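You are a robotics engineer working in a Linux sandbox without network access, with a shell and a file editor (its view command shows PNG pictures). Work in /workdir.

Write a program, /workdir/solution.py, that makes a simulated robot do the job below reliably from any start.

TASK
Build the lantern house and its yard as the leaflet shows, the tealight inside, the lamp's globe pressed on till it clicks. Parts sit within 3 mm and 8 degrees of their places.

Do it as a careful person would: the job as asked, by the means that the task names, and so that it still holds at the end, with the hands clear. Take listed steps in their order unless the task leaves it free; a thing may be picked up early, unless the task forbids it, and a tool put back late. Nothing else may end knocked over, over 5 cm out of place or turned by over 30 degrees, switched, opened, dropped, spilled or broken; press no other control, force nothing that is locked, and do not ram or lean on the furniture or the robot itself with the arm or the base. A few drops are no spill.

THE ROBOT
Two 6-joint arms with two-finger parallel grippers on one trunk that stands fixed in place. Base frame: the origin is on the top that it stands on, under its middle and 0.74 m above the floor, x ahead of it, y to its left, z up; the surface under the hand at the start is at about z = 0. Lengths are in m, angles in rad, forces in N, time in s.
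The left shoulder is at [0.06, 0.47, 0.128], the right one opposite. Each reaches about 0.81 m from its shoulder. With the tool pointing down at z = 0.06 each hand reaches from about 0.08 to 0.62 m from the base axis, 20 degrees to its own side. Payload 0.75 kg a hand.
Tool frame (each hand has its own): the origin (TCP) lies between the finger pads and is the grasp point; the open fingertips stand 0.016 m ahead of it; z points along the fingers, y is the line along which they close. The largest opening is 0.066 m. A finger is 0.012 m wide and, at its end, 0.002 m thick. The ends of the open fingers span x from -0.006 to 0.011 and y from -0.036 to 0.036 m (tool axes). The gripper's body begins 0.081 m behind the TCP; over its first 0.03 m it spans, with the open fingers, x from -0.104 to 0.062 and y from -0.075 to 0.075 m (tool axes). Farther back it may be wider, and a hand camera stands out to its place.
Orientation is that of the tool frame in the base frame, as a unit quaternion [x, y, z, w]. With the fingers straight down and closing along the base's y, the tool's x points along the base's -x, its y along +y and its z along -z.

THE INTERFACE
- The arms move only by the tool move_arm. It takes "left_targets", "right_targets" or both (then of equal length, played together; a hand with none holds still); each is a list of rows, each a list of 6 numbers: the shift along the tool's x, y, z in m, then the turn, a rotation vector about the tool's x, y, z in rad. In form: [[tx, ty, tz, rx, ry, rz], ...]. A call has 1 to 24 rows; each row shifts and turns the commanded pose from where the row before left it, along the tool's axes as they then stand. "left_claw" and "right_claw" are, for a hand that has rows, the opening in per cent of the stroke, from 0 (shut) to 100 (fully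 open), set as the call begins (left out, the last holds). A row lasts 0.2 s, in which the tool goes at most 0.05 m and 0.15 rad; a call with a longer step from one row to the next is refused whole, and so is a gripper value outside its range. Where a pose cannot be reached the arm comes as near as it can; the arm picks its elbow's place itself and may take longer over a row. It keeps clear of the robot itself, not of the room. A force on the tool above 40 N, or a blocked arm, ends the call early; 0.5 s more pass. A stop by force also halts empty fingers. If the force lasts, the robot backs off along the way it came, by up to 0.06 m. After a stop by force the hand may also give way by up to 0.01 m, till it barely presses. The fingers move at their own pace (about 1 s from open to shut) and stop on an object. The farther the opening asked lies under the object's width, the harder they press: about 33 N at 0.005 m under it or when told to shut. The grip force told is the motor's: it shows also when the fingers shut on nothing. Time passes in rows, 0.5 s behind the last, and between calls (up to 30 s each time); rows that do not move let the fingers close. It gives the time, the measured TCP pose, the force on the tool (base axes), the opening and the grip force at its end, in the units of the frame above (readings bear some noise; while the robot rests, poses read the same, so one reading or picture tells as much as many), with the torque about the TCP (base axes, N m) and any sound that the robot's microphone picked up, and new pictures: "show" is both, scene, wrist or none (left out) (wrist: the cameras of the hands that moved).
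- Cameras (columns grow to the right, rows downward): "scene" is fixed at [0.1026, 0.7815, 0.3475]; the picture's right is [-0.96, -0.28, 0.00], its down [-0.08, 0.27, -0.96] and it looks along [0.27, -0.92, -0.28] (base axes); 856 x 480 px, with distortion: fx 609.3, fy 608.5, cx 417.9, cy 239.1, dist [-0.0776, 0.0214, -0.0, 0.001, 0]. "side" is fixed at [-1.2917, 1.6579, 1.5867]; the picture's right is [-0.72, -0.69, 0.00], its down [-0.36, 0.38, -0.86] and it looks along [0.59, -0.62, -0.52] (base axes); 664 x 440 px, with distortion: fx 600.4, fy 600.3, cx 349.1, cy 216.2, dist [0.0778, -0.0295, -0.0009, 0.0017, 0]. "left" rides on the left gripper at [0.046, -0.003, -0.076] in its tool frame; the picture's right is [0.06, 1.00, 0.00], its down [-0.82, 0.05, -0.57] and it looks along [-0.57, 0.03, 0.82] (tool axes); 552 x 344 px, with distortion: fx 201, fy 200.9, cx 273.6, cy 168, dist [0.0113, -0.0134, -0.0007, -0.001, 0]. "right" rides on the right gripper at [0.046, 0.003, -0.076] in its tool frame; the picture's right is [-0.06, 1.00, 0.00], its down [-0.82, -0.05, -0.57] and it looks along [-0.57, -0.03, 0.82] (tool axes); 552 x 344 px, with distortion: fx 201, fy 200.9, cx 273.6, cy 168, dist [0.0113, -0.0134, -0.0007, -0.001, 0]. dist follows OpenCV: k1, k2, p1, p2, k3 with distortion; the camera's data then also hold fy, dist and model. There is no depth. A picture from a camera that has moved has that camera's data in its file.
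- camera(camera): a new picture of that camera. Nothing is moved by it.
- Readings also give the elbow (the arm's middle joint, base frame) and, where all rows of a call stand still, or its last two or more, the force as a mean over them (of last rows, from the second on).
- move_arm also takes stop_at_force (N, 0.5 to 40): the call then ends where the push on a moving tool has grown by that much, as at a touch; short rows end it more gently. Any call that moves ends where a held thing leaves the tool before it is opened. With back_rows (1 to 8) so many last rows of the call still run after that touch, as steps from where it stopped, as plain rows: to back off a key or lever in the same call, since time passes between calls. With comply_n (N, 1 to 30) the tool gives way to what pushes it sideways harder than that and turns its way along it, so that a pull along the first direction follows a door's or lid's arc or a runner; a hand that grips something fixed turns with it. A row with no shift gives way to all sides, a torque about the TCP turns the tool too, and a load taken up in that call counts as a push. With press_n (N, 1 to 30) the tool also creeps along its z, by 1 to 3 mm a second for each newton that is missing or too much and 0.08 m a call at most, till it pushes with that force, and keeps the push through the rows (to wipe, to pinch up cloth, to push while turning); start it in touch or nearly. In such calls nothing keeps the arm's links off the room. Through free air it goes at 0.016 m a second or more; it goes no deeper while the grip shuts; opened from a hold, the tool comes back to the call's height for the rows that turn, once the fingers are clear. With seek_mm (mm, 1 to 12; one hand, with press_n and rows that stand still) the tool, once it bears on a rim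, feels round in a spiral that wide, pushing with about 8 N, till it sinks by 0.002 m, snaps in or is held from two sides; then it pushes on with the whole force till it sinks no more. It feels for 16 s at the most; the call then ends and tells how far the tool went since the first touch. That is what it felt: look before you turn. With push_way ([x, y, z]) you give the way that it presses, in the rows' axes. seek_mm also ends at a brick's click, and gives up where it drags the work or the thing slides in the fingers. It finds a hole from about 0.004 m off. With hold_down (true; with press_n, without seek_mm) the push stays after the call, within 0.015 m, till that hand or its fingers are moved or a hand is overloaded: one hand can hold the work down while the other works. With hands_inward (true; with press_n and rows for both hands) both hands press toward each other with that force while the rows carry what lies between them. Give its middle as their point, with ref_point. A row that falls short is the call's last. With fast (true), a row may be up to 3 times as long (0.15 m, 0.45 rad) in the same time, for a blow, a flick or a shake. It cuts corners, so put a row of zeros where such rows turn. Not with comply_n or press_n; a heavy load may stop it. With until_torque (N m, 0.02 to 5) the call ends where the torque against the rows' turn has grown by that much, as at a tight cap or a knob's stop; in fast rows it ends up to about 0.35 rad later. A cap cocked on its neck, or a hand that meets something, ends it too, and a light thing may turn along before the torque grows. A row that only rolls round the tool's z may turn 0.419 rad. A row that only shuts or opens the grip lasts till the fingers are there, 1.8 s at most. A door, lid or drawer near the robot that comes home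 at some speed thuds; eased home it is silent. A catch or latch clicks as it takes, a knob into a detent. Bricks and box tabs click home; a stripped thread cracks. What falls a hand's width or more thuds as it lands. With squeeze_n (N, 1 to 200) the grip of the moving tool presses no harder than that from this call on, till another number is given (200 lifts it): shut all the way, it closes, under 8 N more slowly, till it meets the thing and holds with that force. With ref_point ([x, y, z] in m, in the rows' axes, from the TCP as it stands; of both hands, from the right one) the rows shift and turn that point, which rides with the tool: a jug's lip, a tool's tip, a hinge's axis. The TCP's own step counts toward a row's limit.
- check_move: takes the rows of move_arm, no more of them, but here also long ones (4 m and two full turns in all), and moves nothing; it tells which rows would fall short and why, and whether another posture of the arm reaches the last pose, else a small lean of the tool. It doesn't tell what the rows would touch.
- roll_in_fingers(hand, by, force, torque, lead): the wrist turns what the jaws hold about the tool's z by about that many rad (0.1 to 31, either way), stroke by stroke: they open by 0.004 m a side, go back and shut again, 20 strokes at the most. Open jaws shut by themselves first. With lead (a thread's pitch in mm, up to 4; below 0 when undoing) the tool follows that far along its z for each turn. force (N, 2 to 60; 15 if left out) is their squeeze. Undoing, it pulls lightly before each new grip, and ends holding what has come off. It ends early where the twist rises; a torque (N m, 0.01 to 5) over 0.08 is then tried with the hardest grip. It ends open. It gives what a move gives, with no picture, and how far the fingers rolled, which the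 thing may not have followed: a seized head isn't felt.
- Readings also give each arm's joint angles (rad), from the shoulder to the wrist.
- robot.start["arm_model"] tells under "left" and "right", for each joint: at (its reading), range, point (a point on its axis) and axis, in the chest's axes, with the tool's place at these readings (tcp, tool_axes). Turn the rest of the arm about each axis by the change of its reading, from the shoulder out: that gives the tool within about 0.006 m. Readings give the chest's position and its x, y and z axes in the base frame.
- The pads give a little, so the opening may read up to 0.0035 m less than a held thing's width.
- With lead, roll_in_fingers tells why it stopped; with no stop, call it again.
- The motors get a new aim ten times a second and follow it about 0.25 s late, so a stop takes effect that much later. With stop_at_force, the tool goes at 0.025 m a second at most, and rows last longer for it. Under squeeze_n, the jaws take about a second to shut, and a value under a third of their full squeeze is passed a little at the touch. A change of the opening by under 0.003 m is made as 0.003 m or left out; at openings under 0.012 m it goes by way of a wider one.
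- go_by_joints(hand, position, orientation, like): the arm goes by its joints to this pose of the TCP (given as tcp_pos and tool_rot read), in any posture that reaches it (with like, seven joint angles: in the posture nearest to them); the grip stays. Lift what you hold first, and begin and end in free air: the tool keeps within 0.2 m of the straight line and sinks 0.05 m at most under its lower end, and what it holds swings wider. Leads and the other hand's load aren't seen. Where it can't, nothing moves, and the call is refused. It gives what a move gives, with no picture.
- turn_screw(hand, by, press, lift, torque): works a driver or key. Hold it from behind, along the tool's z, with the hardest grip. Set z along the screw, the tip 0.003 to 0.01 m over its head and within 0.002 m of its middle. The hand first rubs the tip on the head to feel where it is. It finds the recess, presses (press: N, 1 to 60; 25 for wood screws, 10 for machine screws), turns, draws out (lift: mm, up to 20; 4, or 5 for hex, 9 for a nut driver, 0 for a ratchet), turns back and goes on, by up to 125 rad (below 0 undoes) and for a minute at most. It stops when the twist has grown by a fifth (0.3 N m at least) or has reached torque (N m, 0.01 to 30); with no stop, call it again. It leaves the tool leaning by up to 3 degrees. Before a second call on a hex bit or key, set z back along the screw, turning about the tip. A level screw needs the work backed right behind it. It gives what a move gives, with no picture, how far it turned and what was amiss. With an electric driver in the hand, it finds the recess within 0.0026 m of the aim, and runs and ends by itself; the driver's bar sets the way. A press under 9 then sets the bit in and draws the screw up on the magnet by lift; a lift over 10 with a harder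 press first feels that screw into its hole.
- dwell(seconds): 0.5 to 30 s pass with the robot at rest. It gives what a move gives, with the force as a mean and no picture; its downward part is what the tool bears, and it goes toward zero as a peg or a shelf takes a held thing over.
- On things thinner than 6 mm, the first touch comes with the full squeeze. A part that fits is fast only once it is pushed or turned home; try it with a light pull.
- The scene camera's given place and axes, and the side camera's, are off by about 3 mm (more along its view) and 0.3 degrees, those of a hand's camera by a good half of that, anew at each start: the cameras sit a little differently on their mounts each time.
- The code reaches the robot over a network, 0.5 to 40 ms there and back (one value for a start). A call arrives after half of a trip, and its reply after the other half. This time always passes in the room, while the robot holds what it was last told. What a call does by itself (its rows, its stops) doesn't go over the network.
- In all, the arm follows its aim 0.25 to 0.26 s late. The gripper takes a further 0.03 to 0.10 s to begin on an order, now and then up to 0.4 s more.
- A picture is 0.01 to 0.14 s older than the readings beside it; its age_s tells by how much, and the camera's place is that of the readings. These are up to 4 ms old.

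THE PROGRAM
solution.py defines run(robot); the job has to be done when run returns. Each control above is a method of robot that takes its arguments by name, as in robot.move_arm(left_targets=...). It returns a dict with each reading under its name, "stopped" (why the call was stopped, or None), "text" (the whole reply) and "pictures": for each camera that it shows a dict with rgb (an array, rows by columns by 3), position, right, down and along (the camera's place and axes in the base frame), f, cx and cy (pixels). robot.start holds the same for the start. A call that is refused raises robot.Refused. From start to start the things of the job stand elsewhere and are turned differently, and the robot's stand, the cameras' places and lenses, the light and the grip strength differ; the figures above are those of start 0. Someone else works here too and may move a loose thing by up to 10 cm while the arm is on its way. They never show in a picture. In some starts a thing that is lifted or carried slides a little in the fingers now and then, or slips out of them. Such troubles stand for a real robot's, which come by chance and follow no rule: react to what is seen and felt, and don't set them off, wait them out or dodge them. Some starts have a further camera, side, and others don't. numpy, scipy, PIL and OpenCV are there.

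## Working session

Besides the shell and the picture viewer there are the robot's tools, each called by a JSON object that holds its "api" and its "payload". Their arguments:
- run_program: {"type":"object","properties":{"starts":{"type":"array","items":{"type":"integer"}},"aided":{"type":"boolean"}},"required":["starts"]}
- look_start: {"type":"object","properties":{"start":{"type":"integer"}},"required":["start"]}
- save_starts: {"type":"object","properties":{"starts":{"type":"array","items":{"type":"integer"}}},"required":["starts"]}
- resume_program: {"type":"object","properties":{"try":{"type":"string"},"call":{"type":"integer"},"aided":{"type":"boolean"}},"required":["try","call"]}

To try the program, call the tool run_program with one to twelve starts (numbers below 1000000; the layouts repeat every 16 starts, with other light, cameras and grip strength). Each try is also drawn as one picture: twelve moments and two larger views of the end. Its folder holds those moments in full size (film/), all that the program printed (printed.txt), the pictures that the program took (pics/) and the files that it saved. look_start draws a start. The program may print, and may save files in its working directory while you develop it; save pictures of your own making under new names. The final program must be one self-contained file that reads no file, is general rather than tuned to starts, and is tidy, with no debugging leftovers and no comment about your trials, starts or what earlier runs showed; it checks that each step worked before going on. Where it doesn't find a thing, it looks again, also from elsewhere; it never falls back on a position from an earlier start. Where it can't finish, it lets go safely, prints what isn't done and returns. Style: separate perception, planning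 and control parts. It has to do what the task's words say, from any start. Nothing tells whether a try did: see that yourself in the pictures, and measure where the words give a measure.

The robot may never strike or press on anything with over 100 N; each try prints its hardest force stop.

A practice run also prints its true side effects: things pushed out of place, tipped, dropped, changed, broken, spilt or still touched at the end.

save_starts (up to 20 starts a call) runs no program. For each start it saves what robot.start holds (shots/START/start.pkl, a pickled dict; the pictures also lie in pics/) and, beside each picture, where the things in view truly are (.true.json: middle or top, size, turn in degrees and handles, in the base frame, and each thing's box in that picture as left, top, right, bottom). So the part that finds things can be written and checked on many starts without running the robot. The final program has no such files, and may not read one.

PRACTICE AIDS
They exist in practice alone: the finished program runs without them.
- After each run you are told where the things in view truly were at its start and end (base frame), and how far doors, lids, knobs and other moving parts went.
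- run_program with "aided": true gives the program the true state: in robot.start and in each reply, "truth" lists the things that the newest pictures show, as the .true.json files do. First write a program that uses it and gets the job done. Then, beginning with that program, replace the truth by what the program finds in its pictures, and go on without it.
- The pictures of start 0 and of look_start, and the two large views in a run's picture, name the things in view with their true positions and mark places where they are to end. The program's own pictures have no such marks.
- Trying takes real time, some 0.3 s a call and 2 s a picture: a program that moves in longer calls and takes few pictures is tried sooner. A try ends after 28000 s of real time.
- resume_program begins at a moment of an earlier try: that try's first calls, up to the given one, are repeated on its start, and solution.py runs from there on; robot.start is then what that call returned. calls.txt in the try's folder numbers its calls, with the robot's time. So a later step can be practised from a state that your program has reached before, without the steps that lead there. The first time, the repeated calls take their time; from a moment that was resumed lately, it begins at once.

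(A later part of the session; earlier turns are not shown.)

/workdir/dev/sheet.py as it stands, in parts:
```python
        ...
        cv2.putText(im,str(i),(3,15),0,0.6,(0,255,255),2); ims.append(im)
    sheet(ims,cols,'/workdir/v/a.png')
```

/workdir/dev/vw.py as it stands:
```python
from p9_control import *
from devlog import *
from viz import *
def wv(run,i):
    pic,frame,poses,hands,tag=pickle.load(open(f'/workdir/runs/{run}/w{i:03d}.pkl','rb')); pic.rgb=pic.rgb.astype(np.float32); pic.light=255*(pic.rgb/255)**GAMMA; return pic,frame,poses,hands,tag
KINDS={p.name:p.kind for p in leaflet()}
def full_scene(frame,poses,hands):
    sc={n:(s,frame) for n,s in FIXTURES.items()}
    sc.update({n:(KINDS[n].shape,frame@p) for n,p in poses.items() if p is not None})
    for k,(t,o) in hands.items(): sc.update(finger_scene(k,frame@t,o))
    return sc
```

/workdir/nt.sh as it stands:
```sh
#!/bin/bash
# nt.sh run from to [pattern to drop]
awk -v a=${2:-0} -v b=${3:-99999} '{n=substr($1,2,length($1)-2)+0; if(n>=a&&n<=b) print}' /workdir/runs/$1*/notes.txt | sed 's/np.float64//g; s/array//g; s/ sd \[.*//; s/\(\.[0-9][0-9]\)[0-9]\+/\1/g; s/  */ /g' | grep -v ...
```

{"api": "run_program", "payload": {"starts": [208,211,212,213,214,217,219,221,222,223]}}

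```text
start 208: the program ran to its end; ended at 1573 s after 710 calls; force stops 0; side effects: none; picture: runs/041_start208/film.png
truly, at the start (base frame, m): battery tealight middle [0.277, -0.23, 0.027], turned -68.0 degrees; door wall middle [0.264, 0.286, 0.041], turned -90.0 degrees; two window wall middle [0.332, 0.286, 0.041], turned -90.0 degrees; short wall middle [0.4, 0.286, 0.041], turned -90.0 degrees; short wall middle [0.468, 0.286, 0.041], turned -90.0 degrees; picket fence middle [0.264, 0.176, 0.031], turned -90.0 degrees; picket fence middle [0.332, 0.176, 0.031], turned -90.0 degrees; picket fence middle [0.4, 0.176, 0.031], turned -90.0 degrees; tabbed fir half middle [0.334, -0.249, 0.052], turned -90.0 degrees; pointed fir half middle [0.334, -0.354, 0.049], turned -90.0 degrees; tabbed fir half middle [0.402, -0.249, 0.052], turned -90.0 degrees; pointed fir half middle [0.402, -0.354, 0.049], turned -90.0 degrees; tabbed fir half middle [0.47, -0.249, 0.052], turned -90.0 degrees; pointed fir half middle [0.47, -0.354, 0.049], turned -90.0 degrees; lamp post middle [0.254, -0.294, 0.052], turned -90.0 degrees; snowy roof middle [0.129, -0.15, 0.033], turned 173.0 degrees
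truly, at the end (base frame, m): battery tealight middle [0.454, -0.033, 0.043], turned 80.0 degrees; door wall middle [0.421, -0.034, 0.057], turned 90.0 degrees; two window wall middle [0.486, -0.033, 0.057], turned 90.0 degrees; short wall middle [0.453, -0.073, 0.057], turned -180.0 degrees; short wall middle [0.454, 0.007, 0.057], turned 0.0 degrees; picket fence middle [0.351, 0.058, 0.035], turned -90.0 degrees; picket fence middle [0.351, 0.001, 0.035], turned 90.0 degrees; picket fence middle [0.398, 0.083, 0.035], turned 0.0 degrees; tabbed fir half middle [0.467, 0.061, 0.056], turned -90.0 degrees; pointed fir half middle [0.467, 0.061, 0.065], turned 0.0 degrees; tabbed fir half middle [0.467, -0.128, 0.056], turned 90.0 degrees; pointed fir half middle [0.467, -0.128, 0.065], turned 1.0 degrees; tabbed fir half middle [0.381, -0.128, 0.056], turned -90.0 degrees; pointed fir half middle [0.381, -0.129, 0.065], turned 179.0 degrees; lamp post middle [0.364, -0.065, 0.056], turned 121.0 degrees; snowy roof middle [0.454, -0.034, 0.115], turned -91.0 degrees
Setback: the wall 4 does not seem to be where it was.
Setback: the wall 4 was not found.
Setback: the wall 4 was not found.
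The lantern house and its yard are built.

start 211: the program ran to its end; ended at 1394 s after 649 calls; force stops 0; side effects: none; picture: runs/041_start211/film.png
truly, at the start (base frame, m): battery tealight middle [0.031, -0.14, 0.018], turned 52.0 degrees; door wall middle [0.214, 0.336, 0.041], turned -90.0 degrees; two window wall middle [0.282, 0.336, 0.041], turned -90.0 degrees; short wall middle [0.35, 0.336, 0.041], turned -90.0 degrees; short wall middle [0.418, 0.336, 0.041], turned -90.0 degrees; picket fence middle [0.214, 0.226, 0.031], turned -90.0 degrees; picket fence middle [0.282, 0.226, 0.031], turned -90.0 degrees; picket fence middle [0.35, 0.226, 0.031], turned -90.0 degrees; tabbed fir half middle [0.285, -0.199, 0.052], turned -90.0 degrees; pointed fir half middle [0.284, -0.304, 0.049], turned -90.0 degrees; tabbed fir half middle [0.353, -0.199, 0.052], turned -90.0 degrees; pointed fir half middle [0.352, -0.304, 0.049], turned -90.0 degrees; tabbed fir half middle [0.421, -0.199, 0.052], turned -90.0 degrees; pointed fir half middle [0.42, -0.304, 0.049], turned -90.0 degrees; lamp post middle [0.204, -0.244, 0.052], turned -90.0 degrees; snowy roof middle [0.183, 0.095, 0.042], turned 16.0 degrees
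truly, at the end (base frame, m): battery tealight middle [0.404, 0.016, 0.043], turned 146.0 degrees; door wall middle [0.372, 0.017, 0.057], turned 90.0 degrees; two window wall middle [0.436, 0.016, 0.057], turned 90.0 degrees; short wall middle [0.404, -0.024, 0.057], turned 180.0 degrees; short wall middle [0.404, 0.056, 0.057], turned -180.0 degrees; picket fence middle [0.302, 0.108, 0.035], turned -90.0 degrees; picket fence middle [0.302, 0.051, 0.035], turned -90.0 degrees; picket fence middle [0.348, 0.133, 0.035], turned 180.0 degrees; tabbed fir half middle [0.417, 0.111, 0.056], turned -90.0 degrees; pointed fir half middle [0.417, 0.111, 0.065], turned -180.0 degrees; tabbed fir half middle [0.416, -0.079, 0.056], turned 90.0 degrees; pointed fir half middle [0.417, -0.079, 0.065], turned 0.0 degrees; tabbed fir half middle [0.332, -0.078, 0.056], turned -90.0 degrees; pointed fir half middle [0.332, -0.079, 0.065], turned 0.0 degrees; lamp post middle [0.314, -0.016, 0.056], turned 47.0 degrees; snowy roof middle [0.405, 0.016, 0.115], turned -90.0 degrees
The lantern house and its yard are built.

start 212: the program ran to its end; ended at 1455 s after 665 calls; force stops 0; side effects: none; picture: runs/041_start212/film.png
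truly, at the start (base frame, m): battery tealight middle [0.061, -0.21, 0.018], turned 71.0 degrees; door wall middle [0.214, 0.286, 0.041], turned -90.0 degrees; two window wall middle [0.282, 0.286, 0.041], turned -90.0 degrees; short wall middle [0.35, 0.286, 0.041], turned -90.0 degrees; short wall middle [0.418, 0.286, 0.041], turned -90.0 degrees; picket fence middle [0.214, 0.176, 0.031], turned -90.0 degrees; picket fence middle [0.282, 0.176, 0.031], turned -90.0 degrees; picket fence middle [0.35, 0.176, 0.031], turned -90.0 degrees; tabbed fir half middle [0.284, -0.249, 0.052], turned -90.0 degrees; pointed fir half middle [0.284, -0.354, 0.049], turned -90.0 degrees; tabbed fir half middle [0.352, -0.249, 0.052], turned -90.0 degrees; pointed fir half middle [0.352, -0.354, 0.049], turned -90.0 degrees; tabbed fir half middle [0.42, -0.249, 0.052], turned -90.0 degrees; pointed fir half middle [0.42, -0.354, 0.049], turned -90.0 degrees; lamp post middle [0.204, -0.294, 0.052], turned -90.0 degrees; snowy roof middle [0.117, 0.062, 0.038], turned -76.0 degrees
truly, at the end (base frame, m): battery tealight middle [0.404, -0.035, 0.043], turned -179.0 degrees; door wall middle [0.372, -0.035, 0.057], turned 90.0 degrees; two window wall middle [0.436, -0.034, 0.057], turned 90.0 degrees; short wall middle [0.404, -0.074, 0.057], turned -180.0 degrees; short wall middle [0.404, 0.006, 0.057], turned 180.0 degrees; picket fence middle [0.302, 0.058, 0.035], turned -90.0 degrees; picket fence middle [0.302, 0.0, 0.035], turned -90.0 degrees; picket fence middle [0.348, 0.082, 0.035], turned -180.0 degrees; tabbed fir half middle [0.417, 0.061, 0.056], turned 90.0 degrees; pointed fir half middle [0.417, 0.06, 0.065], turned 0.0 degrees; tabbed fir half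 middle [0.417, -0.129, 0.056], turned 90.0 degrees; pointed fir half middle [0.417, -0.129, 0.065], turned 0.0 degrees; tabbed fir half middle [0.332, -0.129, 0.056], turned -90.0 degrees; pointed fir half middle [0.332, -0.129, 0.065], turned 0.0 degrees; lamp post middle [0.314, -0.066, 0.056], turned 76.0 degrees; snowy roof middle [0.405, -0.035, 0.115], turned -90.0 degrees
The lantern house and its yard are built.

start 213: the program ran to its end; ended at 1448 s after 676 calls; force stops 0; side effects: none; picture: runs/041_start213/film.png
truly, at the start (base frame, m): battery tealight middle [0.155, -0.2, 0.027], turned -162.0 degrees; door wall middle [0.214, 0.286, 0.041], turned -90.0 degrees; two window wall middle [0.282, 0.286, 0.041], turned -90.0 degrees; short wall middle [0.35, 0.286, 0.041], turned -90.0 degrees; short wall middle [0.418, 0.286, 0.041], turned -90.0 degrees; picket fence middle [0.214, 0.176, 0.031], turned -90.0 degrees; picket fence middle [0.282, 0.176, 0.031], turned -90.0 degrees; picket fence middle [0.35, 0.176, 0.031], turned -90.0 degrees; tabbed fir half middle [0.285, -0.249, 0.052], turned -90.0 degrees; pointed fir half middle [0.284, -0.354, 0.049], turned -90.0 degrees; tabbed fir half middle [0.353, -0.249, 0.052], turned -90.0 degrees; pointed fir half middle [0.352, -0.354, 0.049], turned -90.0 degrees; tabbed fir half middle [0.421, -0.249, 0.052], turned -90.0 degrees; pointed fir half middle [0.42, -0.354, 0.049], turned -90.0 degrees; lamp post middle [0.204, -0.294, 0.052], turned -90.0 degrees; snowy roof middle [0.15, 0.043, 0.042], turned 131.0 degrees
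truly, at the end (base frame, m): battery tealight middle [0.404, -0.034, 0.043], turned -17.0 degrees; door wall middle [0.372, -0.034, 0.057], turned 90.0 degrees; two window wall middle [0.436, -0.034, 0.057], turned 90.0 degrees; short wall middle [0.403, -0.074, 0.057], turned 180.0 degrees; short wall middle [0.404, 0.006, 0.057], turned 180.0 degrees; picket fence middle [0.302, 0.058, 0.035], turned -90.0 degrees; picket fence middle [0.302, 0.0, 0.035], turned -90.0 degrees; picket fence middle [0.348, 0.082, 0.035], turned 180.0 degrees; tabbed fir half middle [0.417, 0.061, 0.056], turned 90.0 degrees; pointed fir half middle [0.417, 0.061, 0.065], turned 1.0 degrees; tabbed fir half middle [0.417, -0.129, 0.056], turned 90.0 degrees; pointed fir half middle [0.417, -0.129, 0.065], turned 0.0 degrees; tabbed fir half middle [0.332, -0.129, 0.056], turned -90.0 degrees; pointed fir half middle [0.332, -0.129, 0.065], turned 0.0 degrees; lamp post middle [0.314, -0.066, 0.056], turned 76.0 degrees; snowy roof middle [0.404, -0.035, 0.115], turned -91.0 degrees
The lantern house and its yard are built.

start 214: the program ran to its end; ended at 1500 s after 694 calls; force stops 0; side effects: none; picture: runs/041_start214/film.png
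truly, at the start (base frame, m): battery tealight middle [0.211, -0.22, 0.027], turned -66.0 degrees; door wall middle [0.264, 0.286, 0.041], turned -90.0 degrees; two window wall middle [0.332, 0.286, 0.041], turned -90.0 degrees; short wall middle [0.4, 0.286, 0.041], turned -90.0 degrees; short wall middle [0.468, 0.286, 0.041], turned -90.0 degrees; picket fence middle [0.264, 0.176, 0.031], turned -90.0 degrees; picket fence middle [0.332, 0.176, 0.031], turned -90.0 degrees; picket fence middle [0.4, 0.176, 0.031], turned -90.0 degrees; tabbed fir half middle [0.334, -0.249, 0.052], turned -90.0 degrees; pointed fir half middle [0.334, -0.354, 0.049], turned -90.0 degrees; tabbed fir half middle [0.402, -0.249, 0.052], turned -90.0 degrees; pointed fir half middle [0.402, -0.354, 0.049], turned -90.0 degrees; tabbed fir half middle [0.47, -0.249, 0.052], turned -90.0 degrees; pointed fir half middle [0.47, -0.354, 0.049], turned -90.0 degrees; lamp post middle [0.254, -0.294, 0.052], turned -90.0 degrees; snowy roof middle [0.185, -0.018, 0.04], turned 169.0 degrees
truly, at the end (base frame, m): battery tealight middle [0.454, -0.033, 0.043], turned -166.0 degrees; door wall middle [0.423, -0.033, 0.057], turned 90.0 degrees; two window wall middle [0.486, -0.034, 0.057], turned 90.0 degrees; short wall middle [0.454, -0.073, 0.057], turned -180.0 degrees; short wall middle [0.455, 0.006, 0.057], turned 180.0 degrees; picket fence middle [0.352, 0.059, 0.035], turned -90.0 degrees; picket fence middle [0.353, 0.0, 0.035], turned 90.0 degrees; picket fence middle [0.398, 0.083, 0.035], turned 0.0 degrees; tabbed fir half middle [0.467, 0.062, 0.056], turned 90.0 degrees; pointed fir half middle [0.467, 0.061, 0.065], turned 0.0 degrees; tabbed fir half middle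 [0.467, -0.129, 0.056], turned 90.0 degrees; pointed fir half middle [0.467, -0.129, 0.065], turned 0.0 degrees; tabbed fir half middle [0.382, -0.129, 0.056], turned -90.0 degrees; pointed fir half middle [0.382, -0.128, 0.065], turned 0.0 degrees; lamp post middle [0.364, -0.066, 0.056], turned 45.0 degrees; snowy roof middle [0.455, -0.034, 0.115], turned -90.0 degrees
The lantern house and its yard are built.

start 217: the program ran to its end; ended at 1463 s after 671 calls; force stops 0; side effects: none; picture: runs/041_start217/film.png
truly, at the start (base frame, m): battery tealight middle [0.268, -0.219, 0.027], turned -77.0 degrees; door wall middle [0.264, 0.286, 0.041], turned -90.0 degrees; two window wall middle [0.332, 0.286, 0.041], turned -90.0 degrees; short wall middle [0.4, 0.286, 0.041], turned -90.0 degrees; short wall middle [0.468, 0.286, 0.041], turned -90.0 degrees; picket fence middle [0.264, 0.176, 0.031], turned -90.0 degrees; picket fence middle [0.332, 0.176, 0.031], turned -90.0 degrees; picket fence middle [0.4, 0.176, 0.031], turned -90.0 degrees; tabbed fir half middle [0.335, -0.249, 0.052], turned -90.0 degrees; pointed fir half middle [0.334, -0.354, 0.049], turned -90.0 degrees; tabbed fir half middle [0.403, -0.249, 0.052], turned -90.0 degrees; pointed fir half middle [0.402, -0.354, 0.049], turned -90.0 degrees; tabbed fir half middle [0.471, -0.249, 0.052], turned -90.0 degrees; pointed fir half middle [0.47, -0.354, 0.049], turned -90.0 degrees; lamp post middle [0.254, -0.294, 0.052], turned -90.0 degrees; snowy roof middle [0.241, 0.016, 0.042], turned -17.0 degrees
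truly, at the end (base frame, m): battery tealight middle [0.453, -0.033, 0.043], turned -160.0 degrees; door wall middle [0.422, -0.033, 0.057], turned 90.0 degrees; two window wall middle [0.486, -0.033, 0.057], turned 90.0 degrees; short wall middle [0.454, -0.074, 0.057], turned -180.0 degrees; short wall middle [0.454, 0.006, 0.057], turned 180.0 degrees; picket fence middle [0.352, 0.058, 0.035], turned -90.0 degrees; picket fence middle [0.352, 0.0, 0.035], turned 90.0 degrees; picket fence middle [0.398, 0.082, 0.035], turned 0.0 degrees; tabbed fir half middle [0.467, 0.061, 0.056], turned -90.0 degrees; pointed fir half middle [0.467, 0.061, 0.065], turned 0.0 degrees; tabbed fir half middle [0.467, -0.129, 0.056], turned -90.0 degrees; pointed fir half middle [0.467, -0.129, 0.065], turned 0.0 degrees; tabbed fir half middle [0.382, -0.128, 0.056], turned -90.0 degrees; pointed fir half middle [0.382, -0.128, 0.065], turned -180.0 degrees; lamp post middle [0.364, -0.065, 0.056], turned 61.0 degrees; snowy roof middle [0.454, -0.034, 0.115], turned -91.0 degrees
The lantern house and its yard are built.

start 219: the program ran to its end; ended at 1407 s after 676 calls; force stops 0; side effects: none; picture: runs/041_start219/film.png
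truly, at the start (base frame, m): battery tealight middle [0.139, -0.189, 0.024], turned -63.0 degrees; door wall middle [0.214, 0.336, 0.041], turned -90.0 degrees; two window wall middle [0.282, 0.336, 0.041], turned -90.0 degrees; short wall middle [0.35, 0.336, 0.041], turned -90.0 degrees; short wall middle [0.418, 0.336, 0.041], turned -90.0 degrees; picket fence middle [0.214, 0.226, 0.031], turned -90.0 degrees; picket fence middle [0.282, 0.226, 0.031], turned -90.0 degrees; picket fence middle [0.35, 0.226, 0.031], turned -90.0 degrees; tabbed fir half middle [0.284, -0.199, 0.052], turned -90.0 degrees; pointed fir half middle [0.284, -0.304, 0.049], turned -90.0 degrees; tabbed fir half middle [0.352, -0.199, 0.052], turned -90.0 degrees; pointed fir half middle [0.352, -0.304, 0.049], turned -90.0 degrees; tabbed fir half middle [0.42, -0.199, 0.052], turned -90.0 degrees; pointed fir half middle [0.42, -0.304, 0.049], turned -90.0 degrees; lamp post middle [0.204, -0.244, 0.052], turned -90.0 degrees; snowy roof middle [0.197, 0.022, 0.042], turned 93.0 degrees
truly, at the end (base frame, m): battery tealight middle [0.405, 0.016, 0.043], turned -145.0 degrees; door wall middle [0.372, 0.015, 0.057], turned 90.0 degrees; two window wall middle [0.436, 0.015, 0.057], turned 90.0 degrees; short wall middle [0.404, -0.024, 0.057], turned -180.0 degrees; short wall middle [0.405, 0.056, 0.057], turned 180.0 degrees; picket fence middle [0.303, 0.108, 0.035], turned -90.0 degrees; picket fence middle [0.303, 0.05, 0.035], turned -91.0 degrees; picket fence middle [0.349, 0.132, 0.035], turned 180.0 degrees; tabbed fir half middle [0.418, 0.111, 0.056], turned -91.0 degrees; pointed fir half middle [0.417, 0.111, 0.065], turned 179.0 degrees; tabbed fir half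 middle [0.417, -0.079, 0.056], turned 90.0 degrees; pointed fir half middle [0.417, -0.079, 0.065], turned 0.0 degrees; tabbed fir half middle [0.332, -0.079, 0.056], turned -90.0 degrees; pointed fir half middle [0.333, -0.079, 0.065], turned 0.0 degrees; lamp post middle [0.315, -0.016, 0.056], turned 45.0 degrees; snowy roof middle [0.405, 0.016, 0.115], turned -90.0 degrees
The lantern house and its yard are built.

start 221: the program ran to its end; ended at 1700 s after 768 calls; force stops 0; side effects: none; picture: runs/041_start221/film.png
truly, at the start (base frame, m): battery tealight middle [0.27, -0.189, 0.027], turned 152.0 degrees; door wall middle [0.264, 0.286, 0.041], turned -90.0 degrees; two window wall middle [0.332, 0.286, 0.041], turned -90.0 degrees; short wall middle [0.4, 0.286, 0.041], turned -90.0 degrees; short wall middle [0.468, 0.286, 0.041], turned -90.0 degrees; picket fence middle [0.264, 0.176, 0.031], turned -90.0 degrees; picket fence middle [0.332, 0.176, 0.031], turned -90.0 degrees; picket fence middle [0.4, 0.176, 0.031], turned -90.0 degrees; tabbed fir half middle [0.334, -0.249, 0.052], turned -90.0 degrees; pointed fir half middle [0.334, -0.354, 0.049], turned -90.0 degrees; tabbed fir half middle [0.402, -0.249, 0.052], turned -90.0 degrees; pointed fir half middle [0.402, -0.354, 0.049], turned -90.0 degrees; tabbed fir half middle [0.47, -0.249, 0.052], turned -90.0 degrees; pointed fir half middle [0.47, -0.354, 0.049], turned -90.0 degrees; lamp post middle [0.254, -0.294, 0.052], turned -90.0 degrees; snowy roof middle [0.175, -0.064, 0.039], turned -137.0 degrees
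truly, at the end (base frame, m): battery tealight middle [0.453, -0.033, 0.043], turned -56.0 degrees; door wall middle [0.422, -0.033, 0.057], turned 90.0 degrees; two window wall middle [0.486, -0.033, 0.057], turned 90.0 degrees; short wall middle [0.453, -0.074, 0.057], turned 180.0 degrees; short wall middle [0.454, 0.007, 0.057], turned 0.0 degrees; picket fence middle [0.352, 0.059, 0.035], turned -90.0 degrees; picket fence middle [0.352, 0.001, 0.035], turned 90.0 degrees; picket fence middle [0.398, 0.083, 0.035], turned 0.0 degrees; tabbed fir half middle [0.467, 0.061, 0.056], turned -91.0 degrees; pointed fir half middle [0.467, 0.061, 0.065], turned -1.0 degrees; tabbed fir half middle [0.466, -0.129, 0.056], turned -90.0 degrees; pointed fir half middle [0.466, -0.129, 0.065], turned 0.0 degrees; tabbed fir half middle [0.381, -0.128, 0.056], turned -90.0 degrees; pointed fir half middle [0.381, -0.129, 0.065], turned 179.0 degrees; lamp post middle [0.364, -0.065, 0.056], turned 45.0 degrees; snowy roof middle [0.454, -0.033, 0.115], turned -91.0 degrees
The lantern house and its yard are built.

start 222: the program ran to its end; ended at 1611 s after 717 calls; force stops 0; side effects: none; picture: runs/041_start222/film.png
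truly, at the start (base frame, m): battery tealight middle [0.189, -0.287, 0.023], turned 85.0 degrees; door wall middle [0.264, 0.236, 0.041], turned -90.0 degrees; two window wall middle [0.332, 0.236, 0.041], turned -90.0 degrees; short wall middle [0.4, 0.236, 0.041], turned -90.0 degrees; short wall middle [0.468, 0.236, 0.041], turned -90.0 degrees; picket fence middle [0.264, 0.126, 0.031], turned -90.0 degrees; picket fence middle [0.332, 0.126, 0.031], turned -90.0 degrees; picket fence middle [0.4, 0.126, 0.031], turned -90.0 degrees; tabbed fir half middle [0.334, -0.299, 0.052], turned -90.0 degrees; pointed fir half middle [0.334, -0.404, 0.049], turned -90.0 degrees; tabbed fir half middle [0.402, -0.299, 0.052], turned -90.0 degrees; pointed fir half middle [0.402, -0.404, 0.049], turned -90.0 degrees; tabbed fir half middle [0.47, -0.299, 0.052], turned -90.0 degrees; pointed fir half middle [0.47, -0.404, 0.049], turned -90.0 degrees; lamp post middle [0.254, -0.344, 0.052], turned -90.0 degrees; snowy roof middle [0.167, 0.002, 0.038], turned 58.0 degrees
truly, at the end (base frame, m): battery tealight middle [0.454, -0.084, 0.043], turned -122.0 degrees; door wall middle [0.422, -0.084, 0.057], turned 90.0 degrees; two window wall middle [0.486, -0.084, 0.057], turned 90.0 degrees; short wall middle [0.454, -0.124, 0.057], turned 0.0 degrees; short wall middle [0.454, -0.044, 0.057], turned -180.0 degrees; picket fence middle [0.351, 0.007, 0.035], turned 90.0 degrees; picket fence middle [0.352, -0.051, 0.035], turned 90.0 degrees; picket fence middle [0.398, 0.032, 0.035], turned 0.0 degrees; tabbed fir half middle [0.467, 0.011, 0.056], turned 90.0 degrees; pointed fir half middle [0.467, 0.011, 0.065], turned 0.0 degrees; tabbed fir half middle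 [0.467, -0.179, 0.056], turned 90.0 degrees; pointed fir half middle [0.467, -0.179, 0.065], turned 0.0 degrees; tabbed fir half middle [0.382, -0.179, 0.056], turned -89.0 degrees; pointed fir half middle [0.382, -0.18, 0.065], turned 1.0 degrees; lamp post middle [0.364, -0.116, 0.056], turned 60.0 degrees; snowy roof middle [0.454, -0.085, 0.115], turned -90.0 degrees
The lantern house and its yard are built.

start 223: the program ran to its end; ended at 1424 s after 655 calls; force stops 0; side effects: none; picture: runs/041_start223/film.png
truly, at the start (base frame, m): battery tealight middle [0.241, -0.28, 0.027], turned -112.0 degrees; door wall middle [0.264, 0.236, 0.041], turned -90.0 degrees; two window wall middle [0.332, 0.236, 0.041], turned -90.0 degrees; short wall middle [0.4, 0.236, 0.041], turned -90.0 degrees; short wall middle [0.468, 0.236, 0.041], turned -90.0 degrees; picket fence middle [0.264, 0.126, 0.031], turned -90.0 degrees; picket fence middle [0.332, 0.126, 0.031], turned -90.0 degrees; picket fence middle [0.4, 0.126, 0.031], turned -90.0 degrees; tabbed fir half middle [0.335, -0.299, 0.052], turned -90.0 degrees; pointed fir half middle [0.334, -0.404, 0.049], turned -90.0 degrees; tabbed fir half middle [0.403, -0.299, 0.052], turned -90.0 degrees; pointed fir half middle [0.402, -0.404, 0.049], turned -90.0 degrees; tabbed fir half middle [0.471, -0.299, 0.052], turned -90.0 degrees; pointed fir half middle [0.47, -0.404, 0.049], turned -90.0 degrees; lamp post middle [0.254, -0.344, 0.052], turned -90.0 degrees; snowy roof middle [0.237, -0.021, 0.042], turned 111.0 degrees
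truly, at the end (base frame, m): battery tealight middle [0.454, -0.083, 0.043], turned 73.0 degrees; door wall middle [0.422, -0.083, 0.057], turned 90.0 degrees; two window wall middle [0.486, -0.083, 0.057], turned 90.0 degrees; short wall middle [0.454, -0.123, 0.057], turned 0.0 degrees; short wall middle [0.453, -0.044, 0.057], turned -180.0 degrees; picket fence middle [0.352, 0.008, 0.035], turned -90.0 degrees; picket fence middle [0.352, -0.05, 0.035], turned 90.0 degrees; picket fence middle [0.398, 0.033, 0.035], turned 0.0 degrees; tabbed fir half middle [0.466, 0.012, 0.056], turned 90.0 degrees; pointed fir half middle [0.467, 0.012, 0.065], turned 0.0 degrees; tabbed fir half middle [0.467, -0.178, 0.056], turned 90.0 degrees; pointed fir half middle [0.467, -0.178, 0.065], turned 0.0 degrees; tabbed fir half middle [0.382, -0.178, 0.056], turned -90.0 degrees; pointed fir half middle [0.382, -0.178, 0.065], turned -180.0 degrees; lamp post middle [0.364, -0.115, 0.056], turned 0.0 degrees; snowy roof middle [0.453, -0.084, 0.115], turned -90.0 degrees
The lantern house and its yard are built.
```

```bash
cd /workdir; ls runs/041_start208 runs/041_start208/film; ls runs/041_start208/pics | tail -8; python3 -c "
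from PIL import Image; import glob
for f in sorted(glob.glob('runs/041_start208/film/*'))[-3:]+['runs/041_start208/film.png']: print(f, Image.open(f).size)"; tail -3 runs/041_start208/calls.txt | cut -c1-300; cat dev/ends.py
```

```text
runs/041_start208:
calls.txt
film
film.png
pics
printed.txt
solution.py

runs/041_start208/film:
00_0s.png
01_47s.png
02_120s.png
03_177s.png
04_259s.png
05_357s.png
06_550s.png
07_757s.png
08_985s.png
09_1153s.png
10_1353s.png
11_1573s.png
759_right.json
759_right.png
760_left.json
760_left.png
763_left.json
763_left.png
766_right.json
766_right.png
runs/041_start208/film/09_1153s.png (640, 400)
runs/041_start208/film/10_1353s.png (640, 400)
runs/041_start208/film/11_1573s.png (640, 400)
runs/041_start208/film.png (1280, 1000)
708 1565.7 s move_arm
709 1566.4 s move_arm
710 1573.4 s move_arm
"""ends.py RUN: crops of the last two views of each start of a run"""
from vw import *
import sys,glob,os
ims=[]
for d in sorted(glob.glob('../runs/%s_start*'%sys.argv[1])):
    run=d.split('/')[-1]; n=len(glob.glob(d+'/w*.pkl'))
    for i in (n-2,n-1):
        pic,fr,poses,hands,tag=wv(run,i)
        c=apply(fr,np.array([[-5,0,70.]])); u,v=pic.pixels(c[:,:2]/c[:,2:])[0].astype(int)
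        im=overlay(pic,{},[],1,(0,0,pic.width,pic.height)); im=cv2.copyMakeBorder(im,200,200,200,200,cv2.BORDER_CONSTANT)
        ims.append(label(cv2.resize(im[v+200-95:v+200+95,u+200-125:u+200+125],None,fx=1.4,fy=1.4,interpolation=cv2.INTER_CUBIC),run[-7:]))
sheet(ims,4,'../v/a.png')
```

View /workdir/runs/041_start208/film.png

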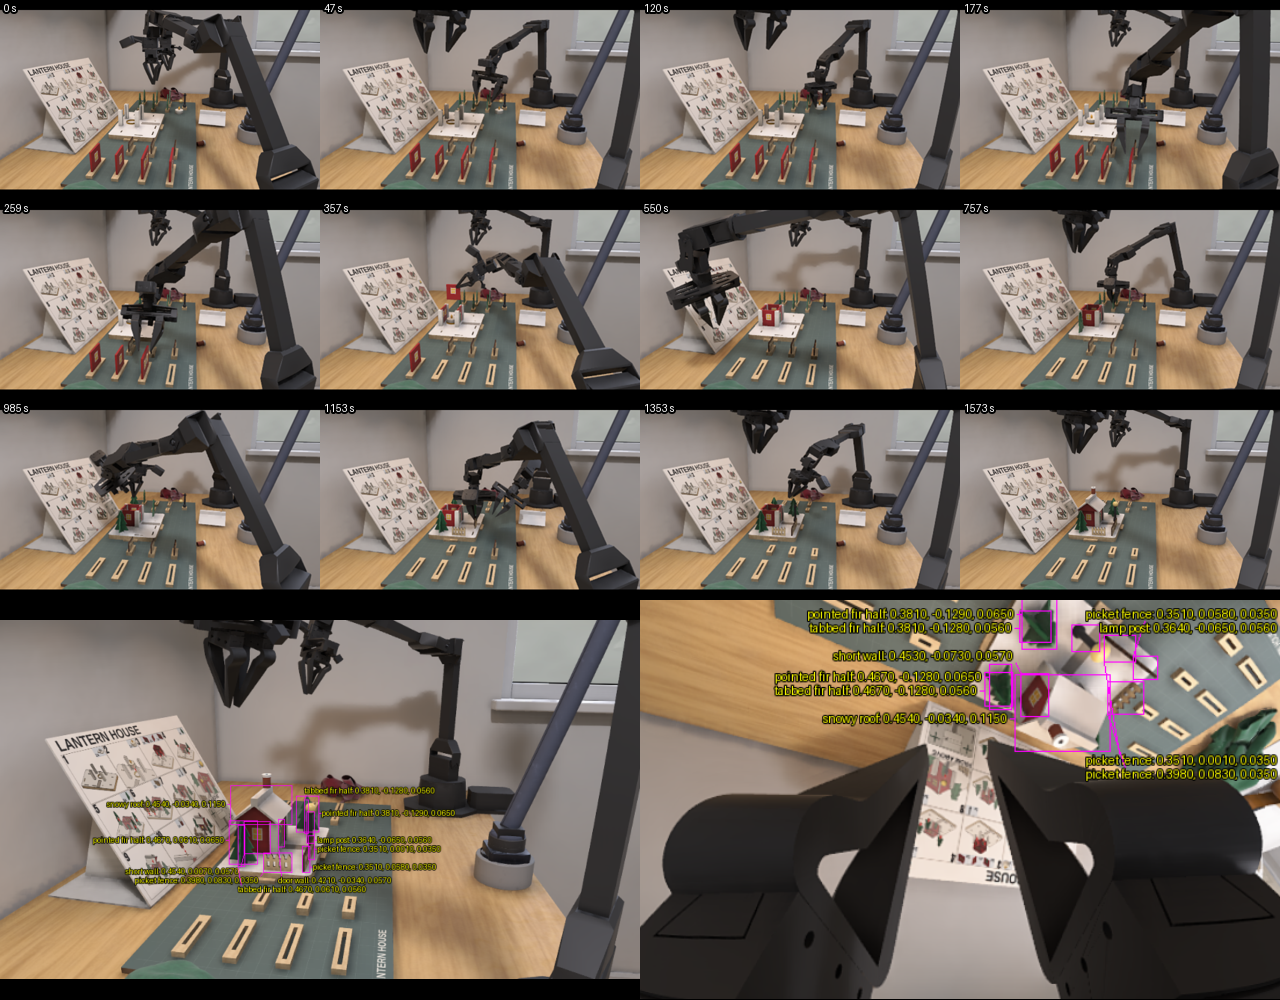

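```bash
cd /workdir; cat > dev/ends2.py <<'E'
"""ends2.py RUN: crops of the last two pictures that the program took at each start of a run"""
import sys,glob,cv2,numpy as np
ims=[]
for d in sorted(glob.glob('/workdir/runs/%s_start*'%sys.argv[1])):
    fs=sorted(glob.glob(d+'/pics/*.png'),key=lambda f:int(f.split('/')[-1].split('_')[0]))[-2:]
    for f in fs:
        im=cv2.imread(f); h,w=im.shape[:2]
        c=im[0:200,w//2-125:w//2+125]
        c=cv2.resize(c,None,fx=1.45,fy=1.45,interpolation=cv2.INTER_CUBIC)
        cv2.putText(c,d[-3:],(4,16),0,0.55,(0,255,255),2); ims.append(c)
while len(ims)%4: ims.append(ims[0]*0)
cv2.imwrite('/workdir/v/a.png',np.vstack([np.hstack(ims[i:i+4]) for i in range(0,len(ims),4)]))
E
python3 dev/ends2.py 041
```

```text
(no output)
```

View /workdir/v/a.png

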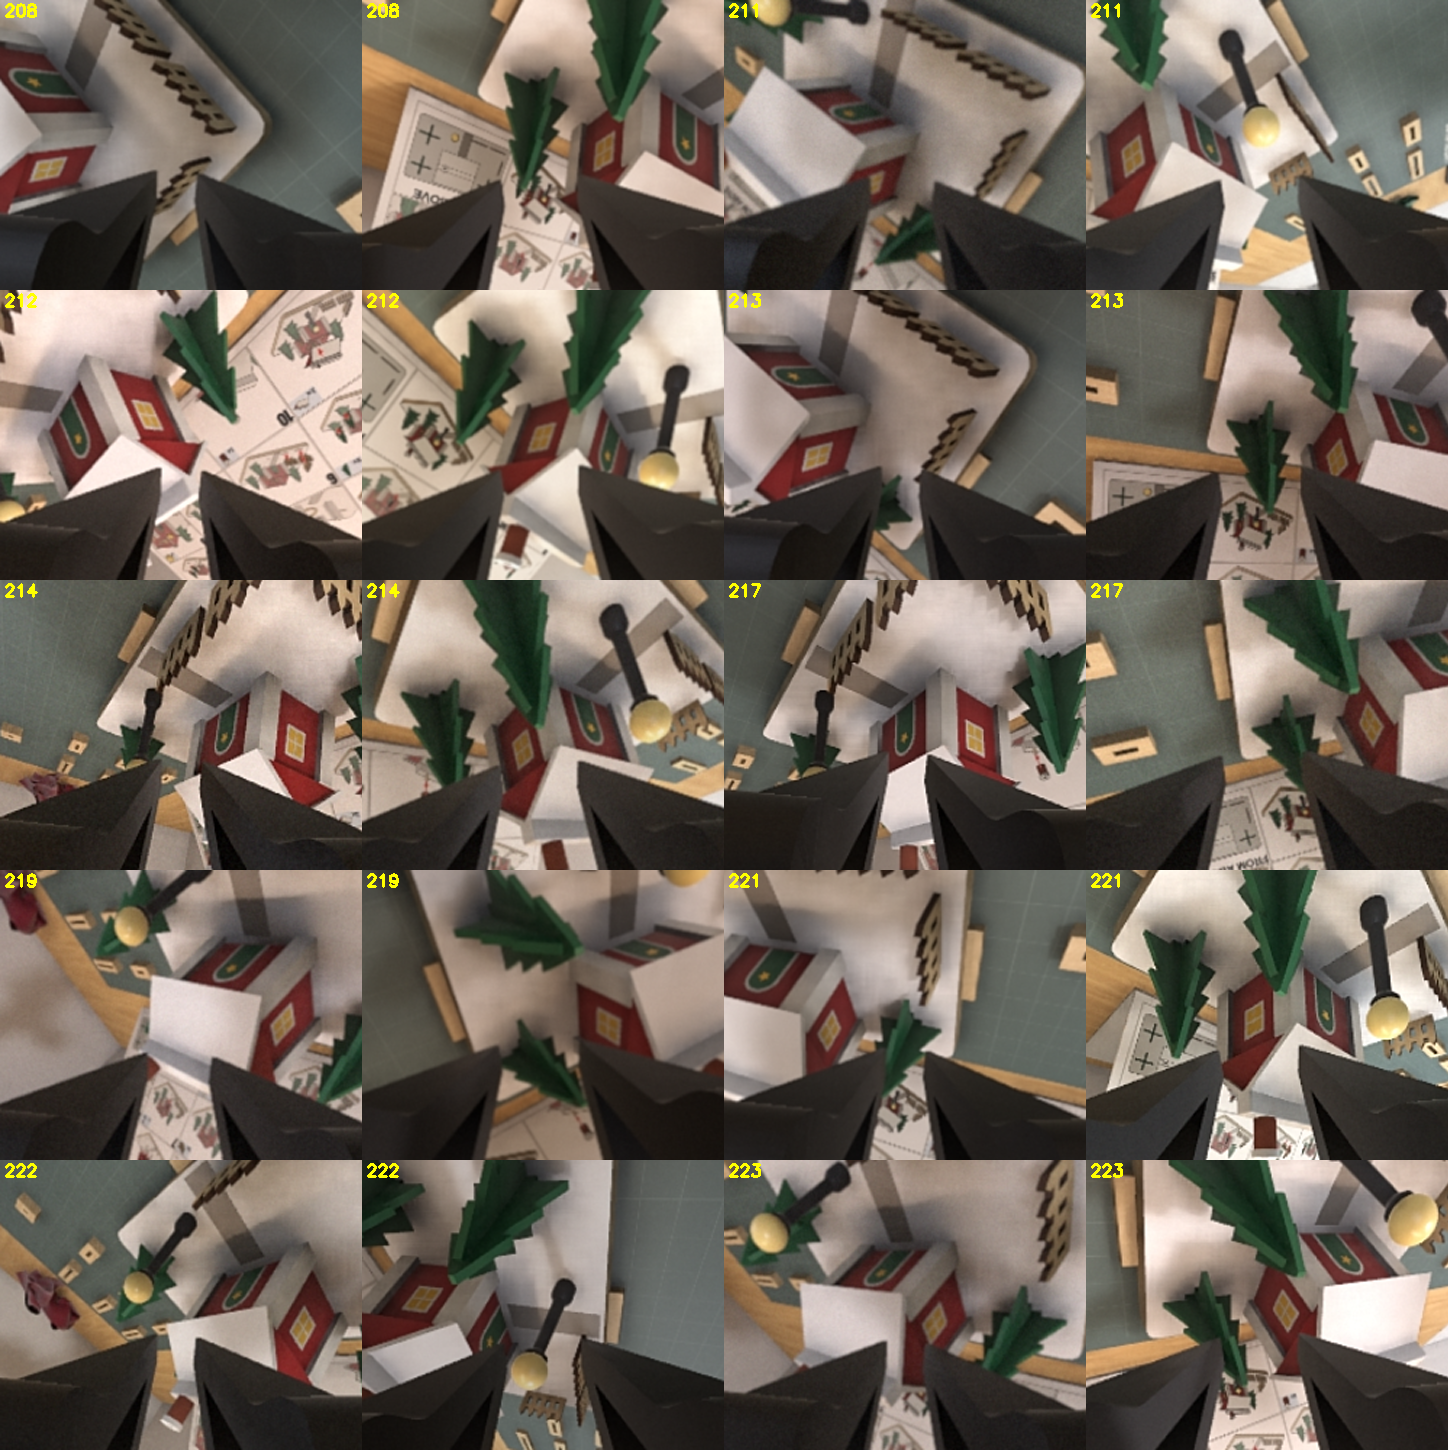

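```bash
cd /workdir; cat > dev/ends3.py <<'E'
"""ends3.py RUN: the kit in the scene camera's last frame at each start of a run"""
import sys,glob,cv2,numpy as np
ims=[]
for d in sorted(glob.glob('/workdir/runs/%s_start*'%sys.argv[1])):
    im=cv2.imread(sorted(glob.glob(d+'/film/*.png'))[-1])
    b,g,r=[im[...,k].astype(int) for k in range(3)]
    m=((r>1.9*g)&(r>1.9*b)&(r>45)).astype(np.uint8); m[:190]=0; m[290:]=0; m[:,:200]=0; m[:,400:]=0
    m=cv2.dilate(m,np.ones((9,9),np.uint8)); n,l,st,ce=cv2.connectedComponentsWithStats(m); k=1+st[1:,4].argmax(); u,v=ce[k].astype(int)
    c=cv2.resize(im[v-78:v+42,u-45:u+85],None,fx=3,fy=3,interpolation=cv2.INTER_CUBIC)
    cv2.putText(c,d[-3:],(4,18),0,0.6,(0,0,255),2); ims.append(c)
while len(ims)%4: ims.append(ims[0]*0)
cv2.imwrite('/workdir/v/a.png',np.vstack([np.hstack(ims[i:i+4]) for i in range(0,len(ims),4)]))
E
python3 dev/ends3.py 041
```

```text
(no output)
```

View /workdir/v/a.png

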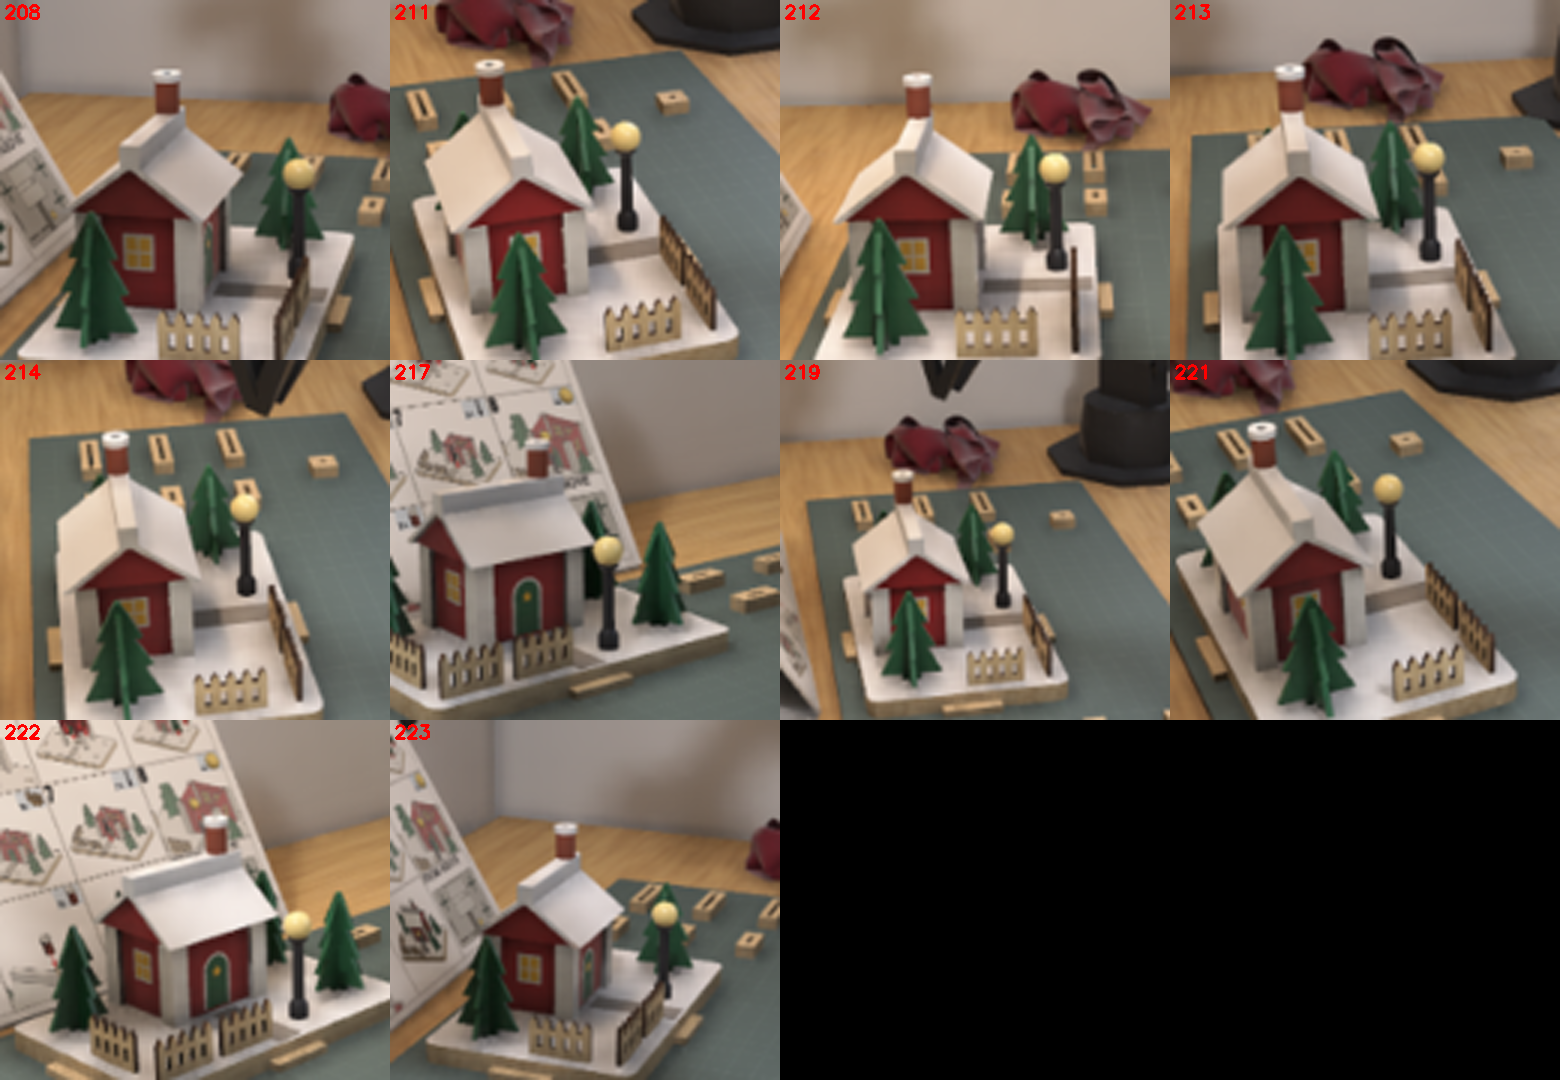

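```bash
cd /workdir; ./nt.sh 040_start192 205 235 'miss|home' | head -40; grep -c "wall . does not seem\|wall . was not found" runs/03[3-7]*/notes.txt runs/040*/notes.txt | grep -v ":0"; grep -h "RESULT wall 4" -B1 runs/03[3-7]*/notes.txt runs/040*/notes.txt | grep " fit " | awk '{print $6, $8}' | sed 's/\(\.[0-9][0-9]\)[0-9]*/\1/' | sort | tr '\n' ';'; grep -n "LEAST_MATCH *=" dev/*.py; sed -n '/^def find_part/,/^def /p;/^def fit_resting/,/^def /p' dev/p6_finding.py
```

```text
[205] lower 78.00 [-0.65 -0.32 -2.73]
[206] lower 70.50 [-0.03 0.49 -1.97]
[207] lower 63.00 [-0.01 0.66 -0.91]
[208] lower 55.50 [-0.05 0.47 0.64]
[209] lower 48.00 [-0.12 0.47 2.39]
[210] lower 40.50 [0.21 0.44 1.24]
[211] lower 33.00 [-0.37 0.31 2.5 ]
[212] view 41 left m 0.73 n 217 [-0.02, 0.02, 164.0, 0.0, 0.0, -0.02]
[213] view 42 right m 0.83 n 336 [-0.03, -0.02, 237.0, 0.0, 0.0, -0.03]
[213] fit wall 4 m 0.74 n 101 [-0.13, 0.16, 0.05, -0.67, 0.55, -0.94]
[213] set wall 4 8 [-0.42, -0.99, 9.34, -0.66, 0.59, -1.2]
[216] view 43 left m 0.76 n 287 [-0.09, 0.1, 181.0, 0.0, 0.0, -0.09]
[217] view 44 right m 0.82 n 378 [-0.04, -0.05, 251.0, 0.0, 0.0, -0.01]
[217] fit wall 4 m 0.42 n 82 [0.35, -0.3, -0.09, 0.04, -0.21, -0.27]
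[217] TROUBLE the wall 4 does not seem to be where it was 
[217] ===== trouble 792s
[220] view 45 left m 0.81 n 385 [-0.1, -0.01, 248.0, 0.0, 0.0, -0.12]
[222] view 46 left m 0.92 n 351 [-0.12, -0.09, 254.0, 0.0, 0.0, -0.06]
[222] fit wall 4 m 0.16 n 45 [-1.12, -0.22, 0.77, -3.08, 0.58, -5.25]
[222] fit wall 4 m 0.66 n 154 [0.31, -0.16, 0.01, 1.25, 0.05, 0.5]
[222] find wall 4 ((0.64), 0.66, 154, ([31.69, 40.16, 57.01]), ([-0. , 0.02, 1. ]))
[222] ===== tabbed fir half 1 809s
[222] plan tabbed fir half 1 right 3.75 direct 3.75 [ 7. 0. 68.] [ 0.71 0. -0.71]
[225] view 47 right m 0.87 n 356 [-0.04, -0.04, 211.0, 0.0, 0.0, -0.1]
[225] fit tabbed fir half 1 m 0.91 n 157 [-0.26, -0.36, 0.16, 0.23, -0.05, -1.02]
[231] closed tabbed fir half 1 3.20 4
[235] view 48 right m 0.84 n 287 [-0.08, -0.0, 128.0, 0.0, 0.0, -0.01]
runs/034_start131/notes.txt:6
runs/034_start134/notes.txt:6
runs/034_start135/notes.txt:1
runs/036_start170/notes.txt:1
runs/040_start192/notes.txt:1
0.49 82;0.50 85;0.53 91;0.54 111;0.55 100;0.56 82;0.57 106;0.57 89;0.59 114;0.59 68;0.59 82;0.59 93;0.59 95;0.60 108;0.60 91;0.60 97;0.60 97;0.61 100;0.61 106;0.64 113;0.64 121;0.64 131;0.65 130;0.65 132;0.66 125;0.66 143;0.66 143;0.67 111;0.67 139;0.68 121;0.68 131;0.68 158;0.69 148;0.70 136;0.71 136;0.71 153;0.74 128;0.75 141;0.75 147;0.75 153;0.79 113;0.81 150;0.81 157;dev/e2.py:198:''','''STRIDE, LEAST_MATCH = 3, 0.45
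dev/p6_finding.py:7:STRIDE, LEAST_MATCH = 3, 0.45
def fit_resting(views, part, place, room, spread, search=False):
    """Fits a part that rests in the room, held level where it stands on an even surface."""
    fit = fit_part(views, part, place, resting_spread(place, *spread), search=search)
    level = None if part.kind is GLOBE else levelled(part.kind, fit.pose, room)
    if level is None:
        return fit
    even = fit_part(views, part, level, resting_spread(level, 1, 2, 0.2, 0.2))
    return even if even.match > 0.85 * fit.match else fit


def find_part(views, part, room, rng, guess=None):
def find_part(views, part, room, rng, guess=None):
    """The best fit of a part that rests near a guessed pose or anywhere in the last of these views, or None."""
    evidences = [Evidence(view, part) for view in views]
    fits = []
    for spot in evidences[-1].spots(3) if guess is None else [apply(guess, part.kind.middle)]:
        places = [search_pose(evidences, spot, room, rng)]
        places += [] if guess is None else [guess]
        if part.kind is GLOBE:
            believed = (EYE if guess is None else guess)[:3, :3]
            places = [turned_to_hole(views, part, pose(place[:3, 3], believed))[0] for place in places]
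        for place in places:
            fit = fit_resting(views, part, place, room, (2, 5, 0.7, 4))
            if part.kind is ROOF and peg_lead(views, part, fit.pose) < 0:
                fit.pose = fit.pose @ turn(Z, 180)
            fit.merit = merits(evidences, fit.pose[None])[0] * (0.3 + fit.match)
            fits += [fit] if fit.match > LEAST_MATCH and fit.merit > 0.3 and fit.count > 10 else []
        if fits and fits[-1].match > 0.8 and fits[-1].merit > 2:
            break
    return max(fits, key=lambda fit: fit.merit, default=None)
```

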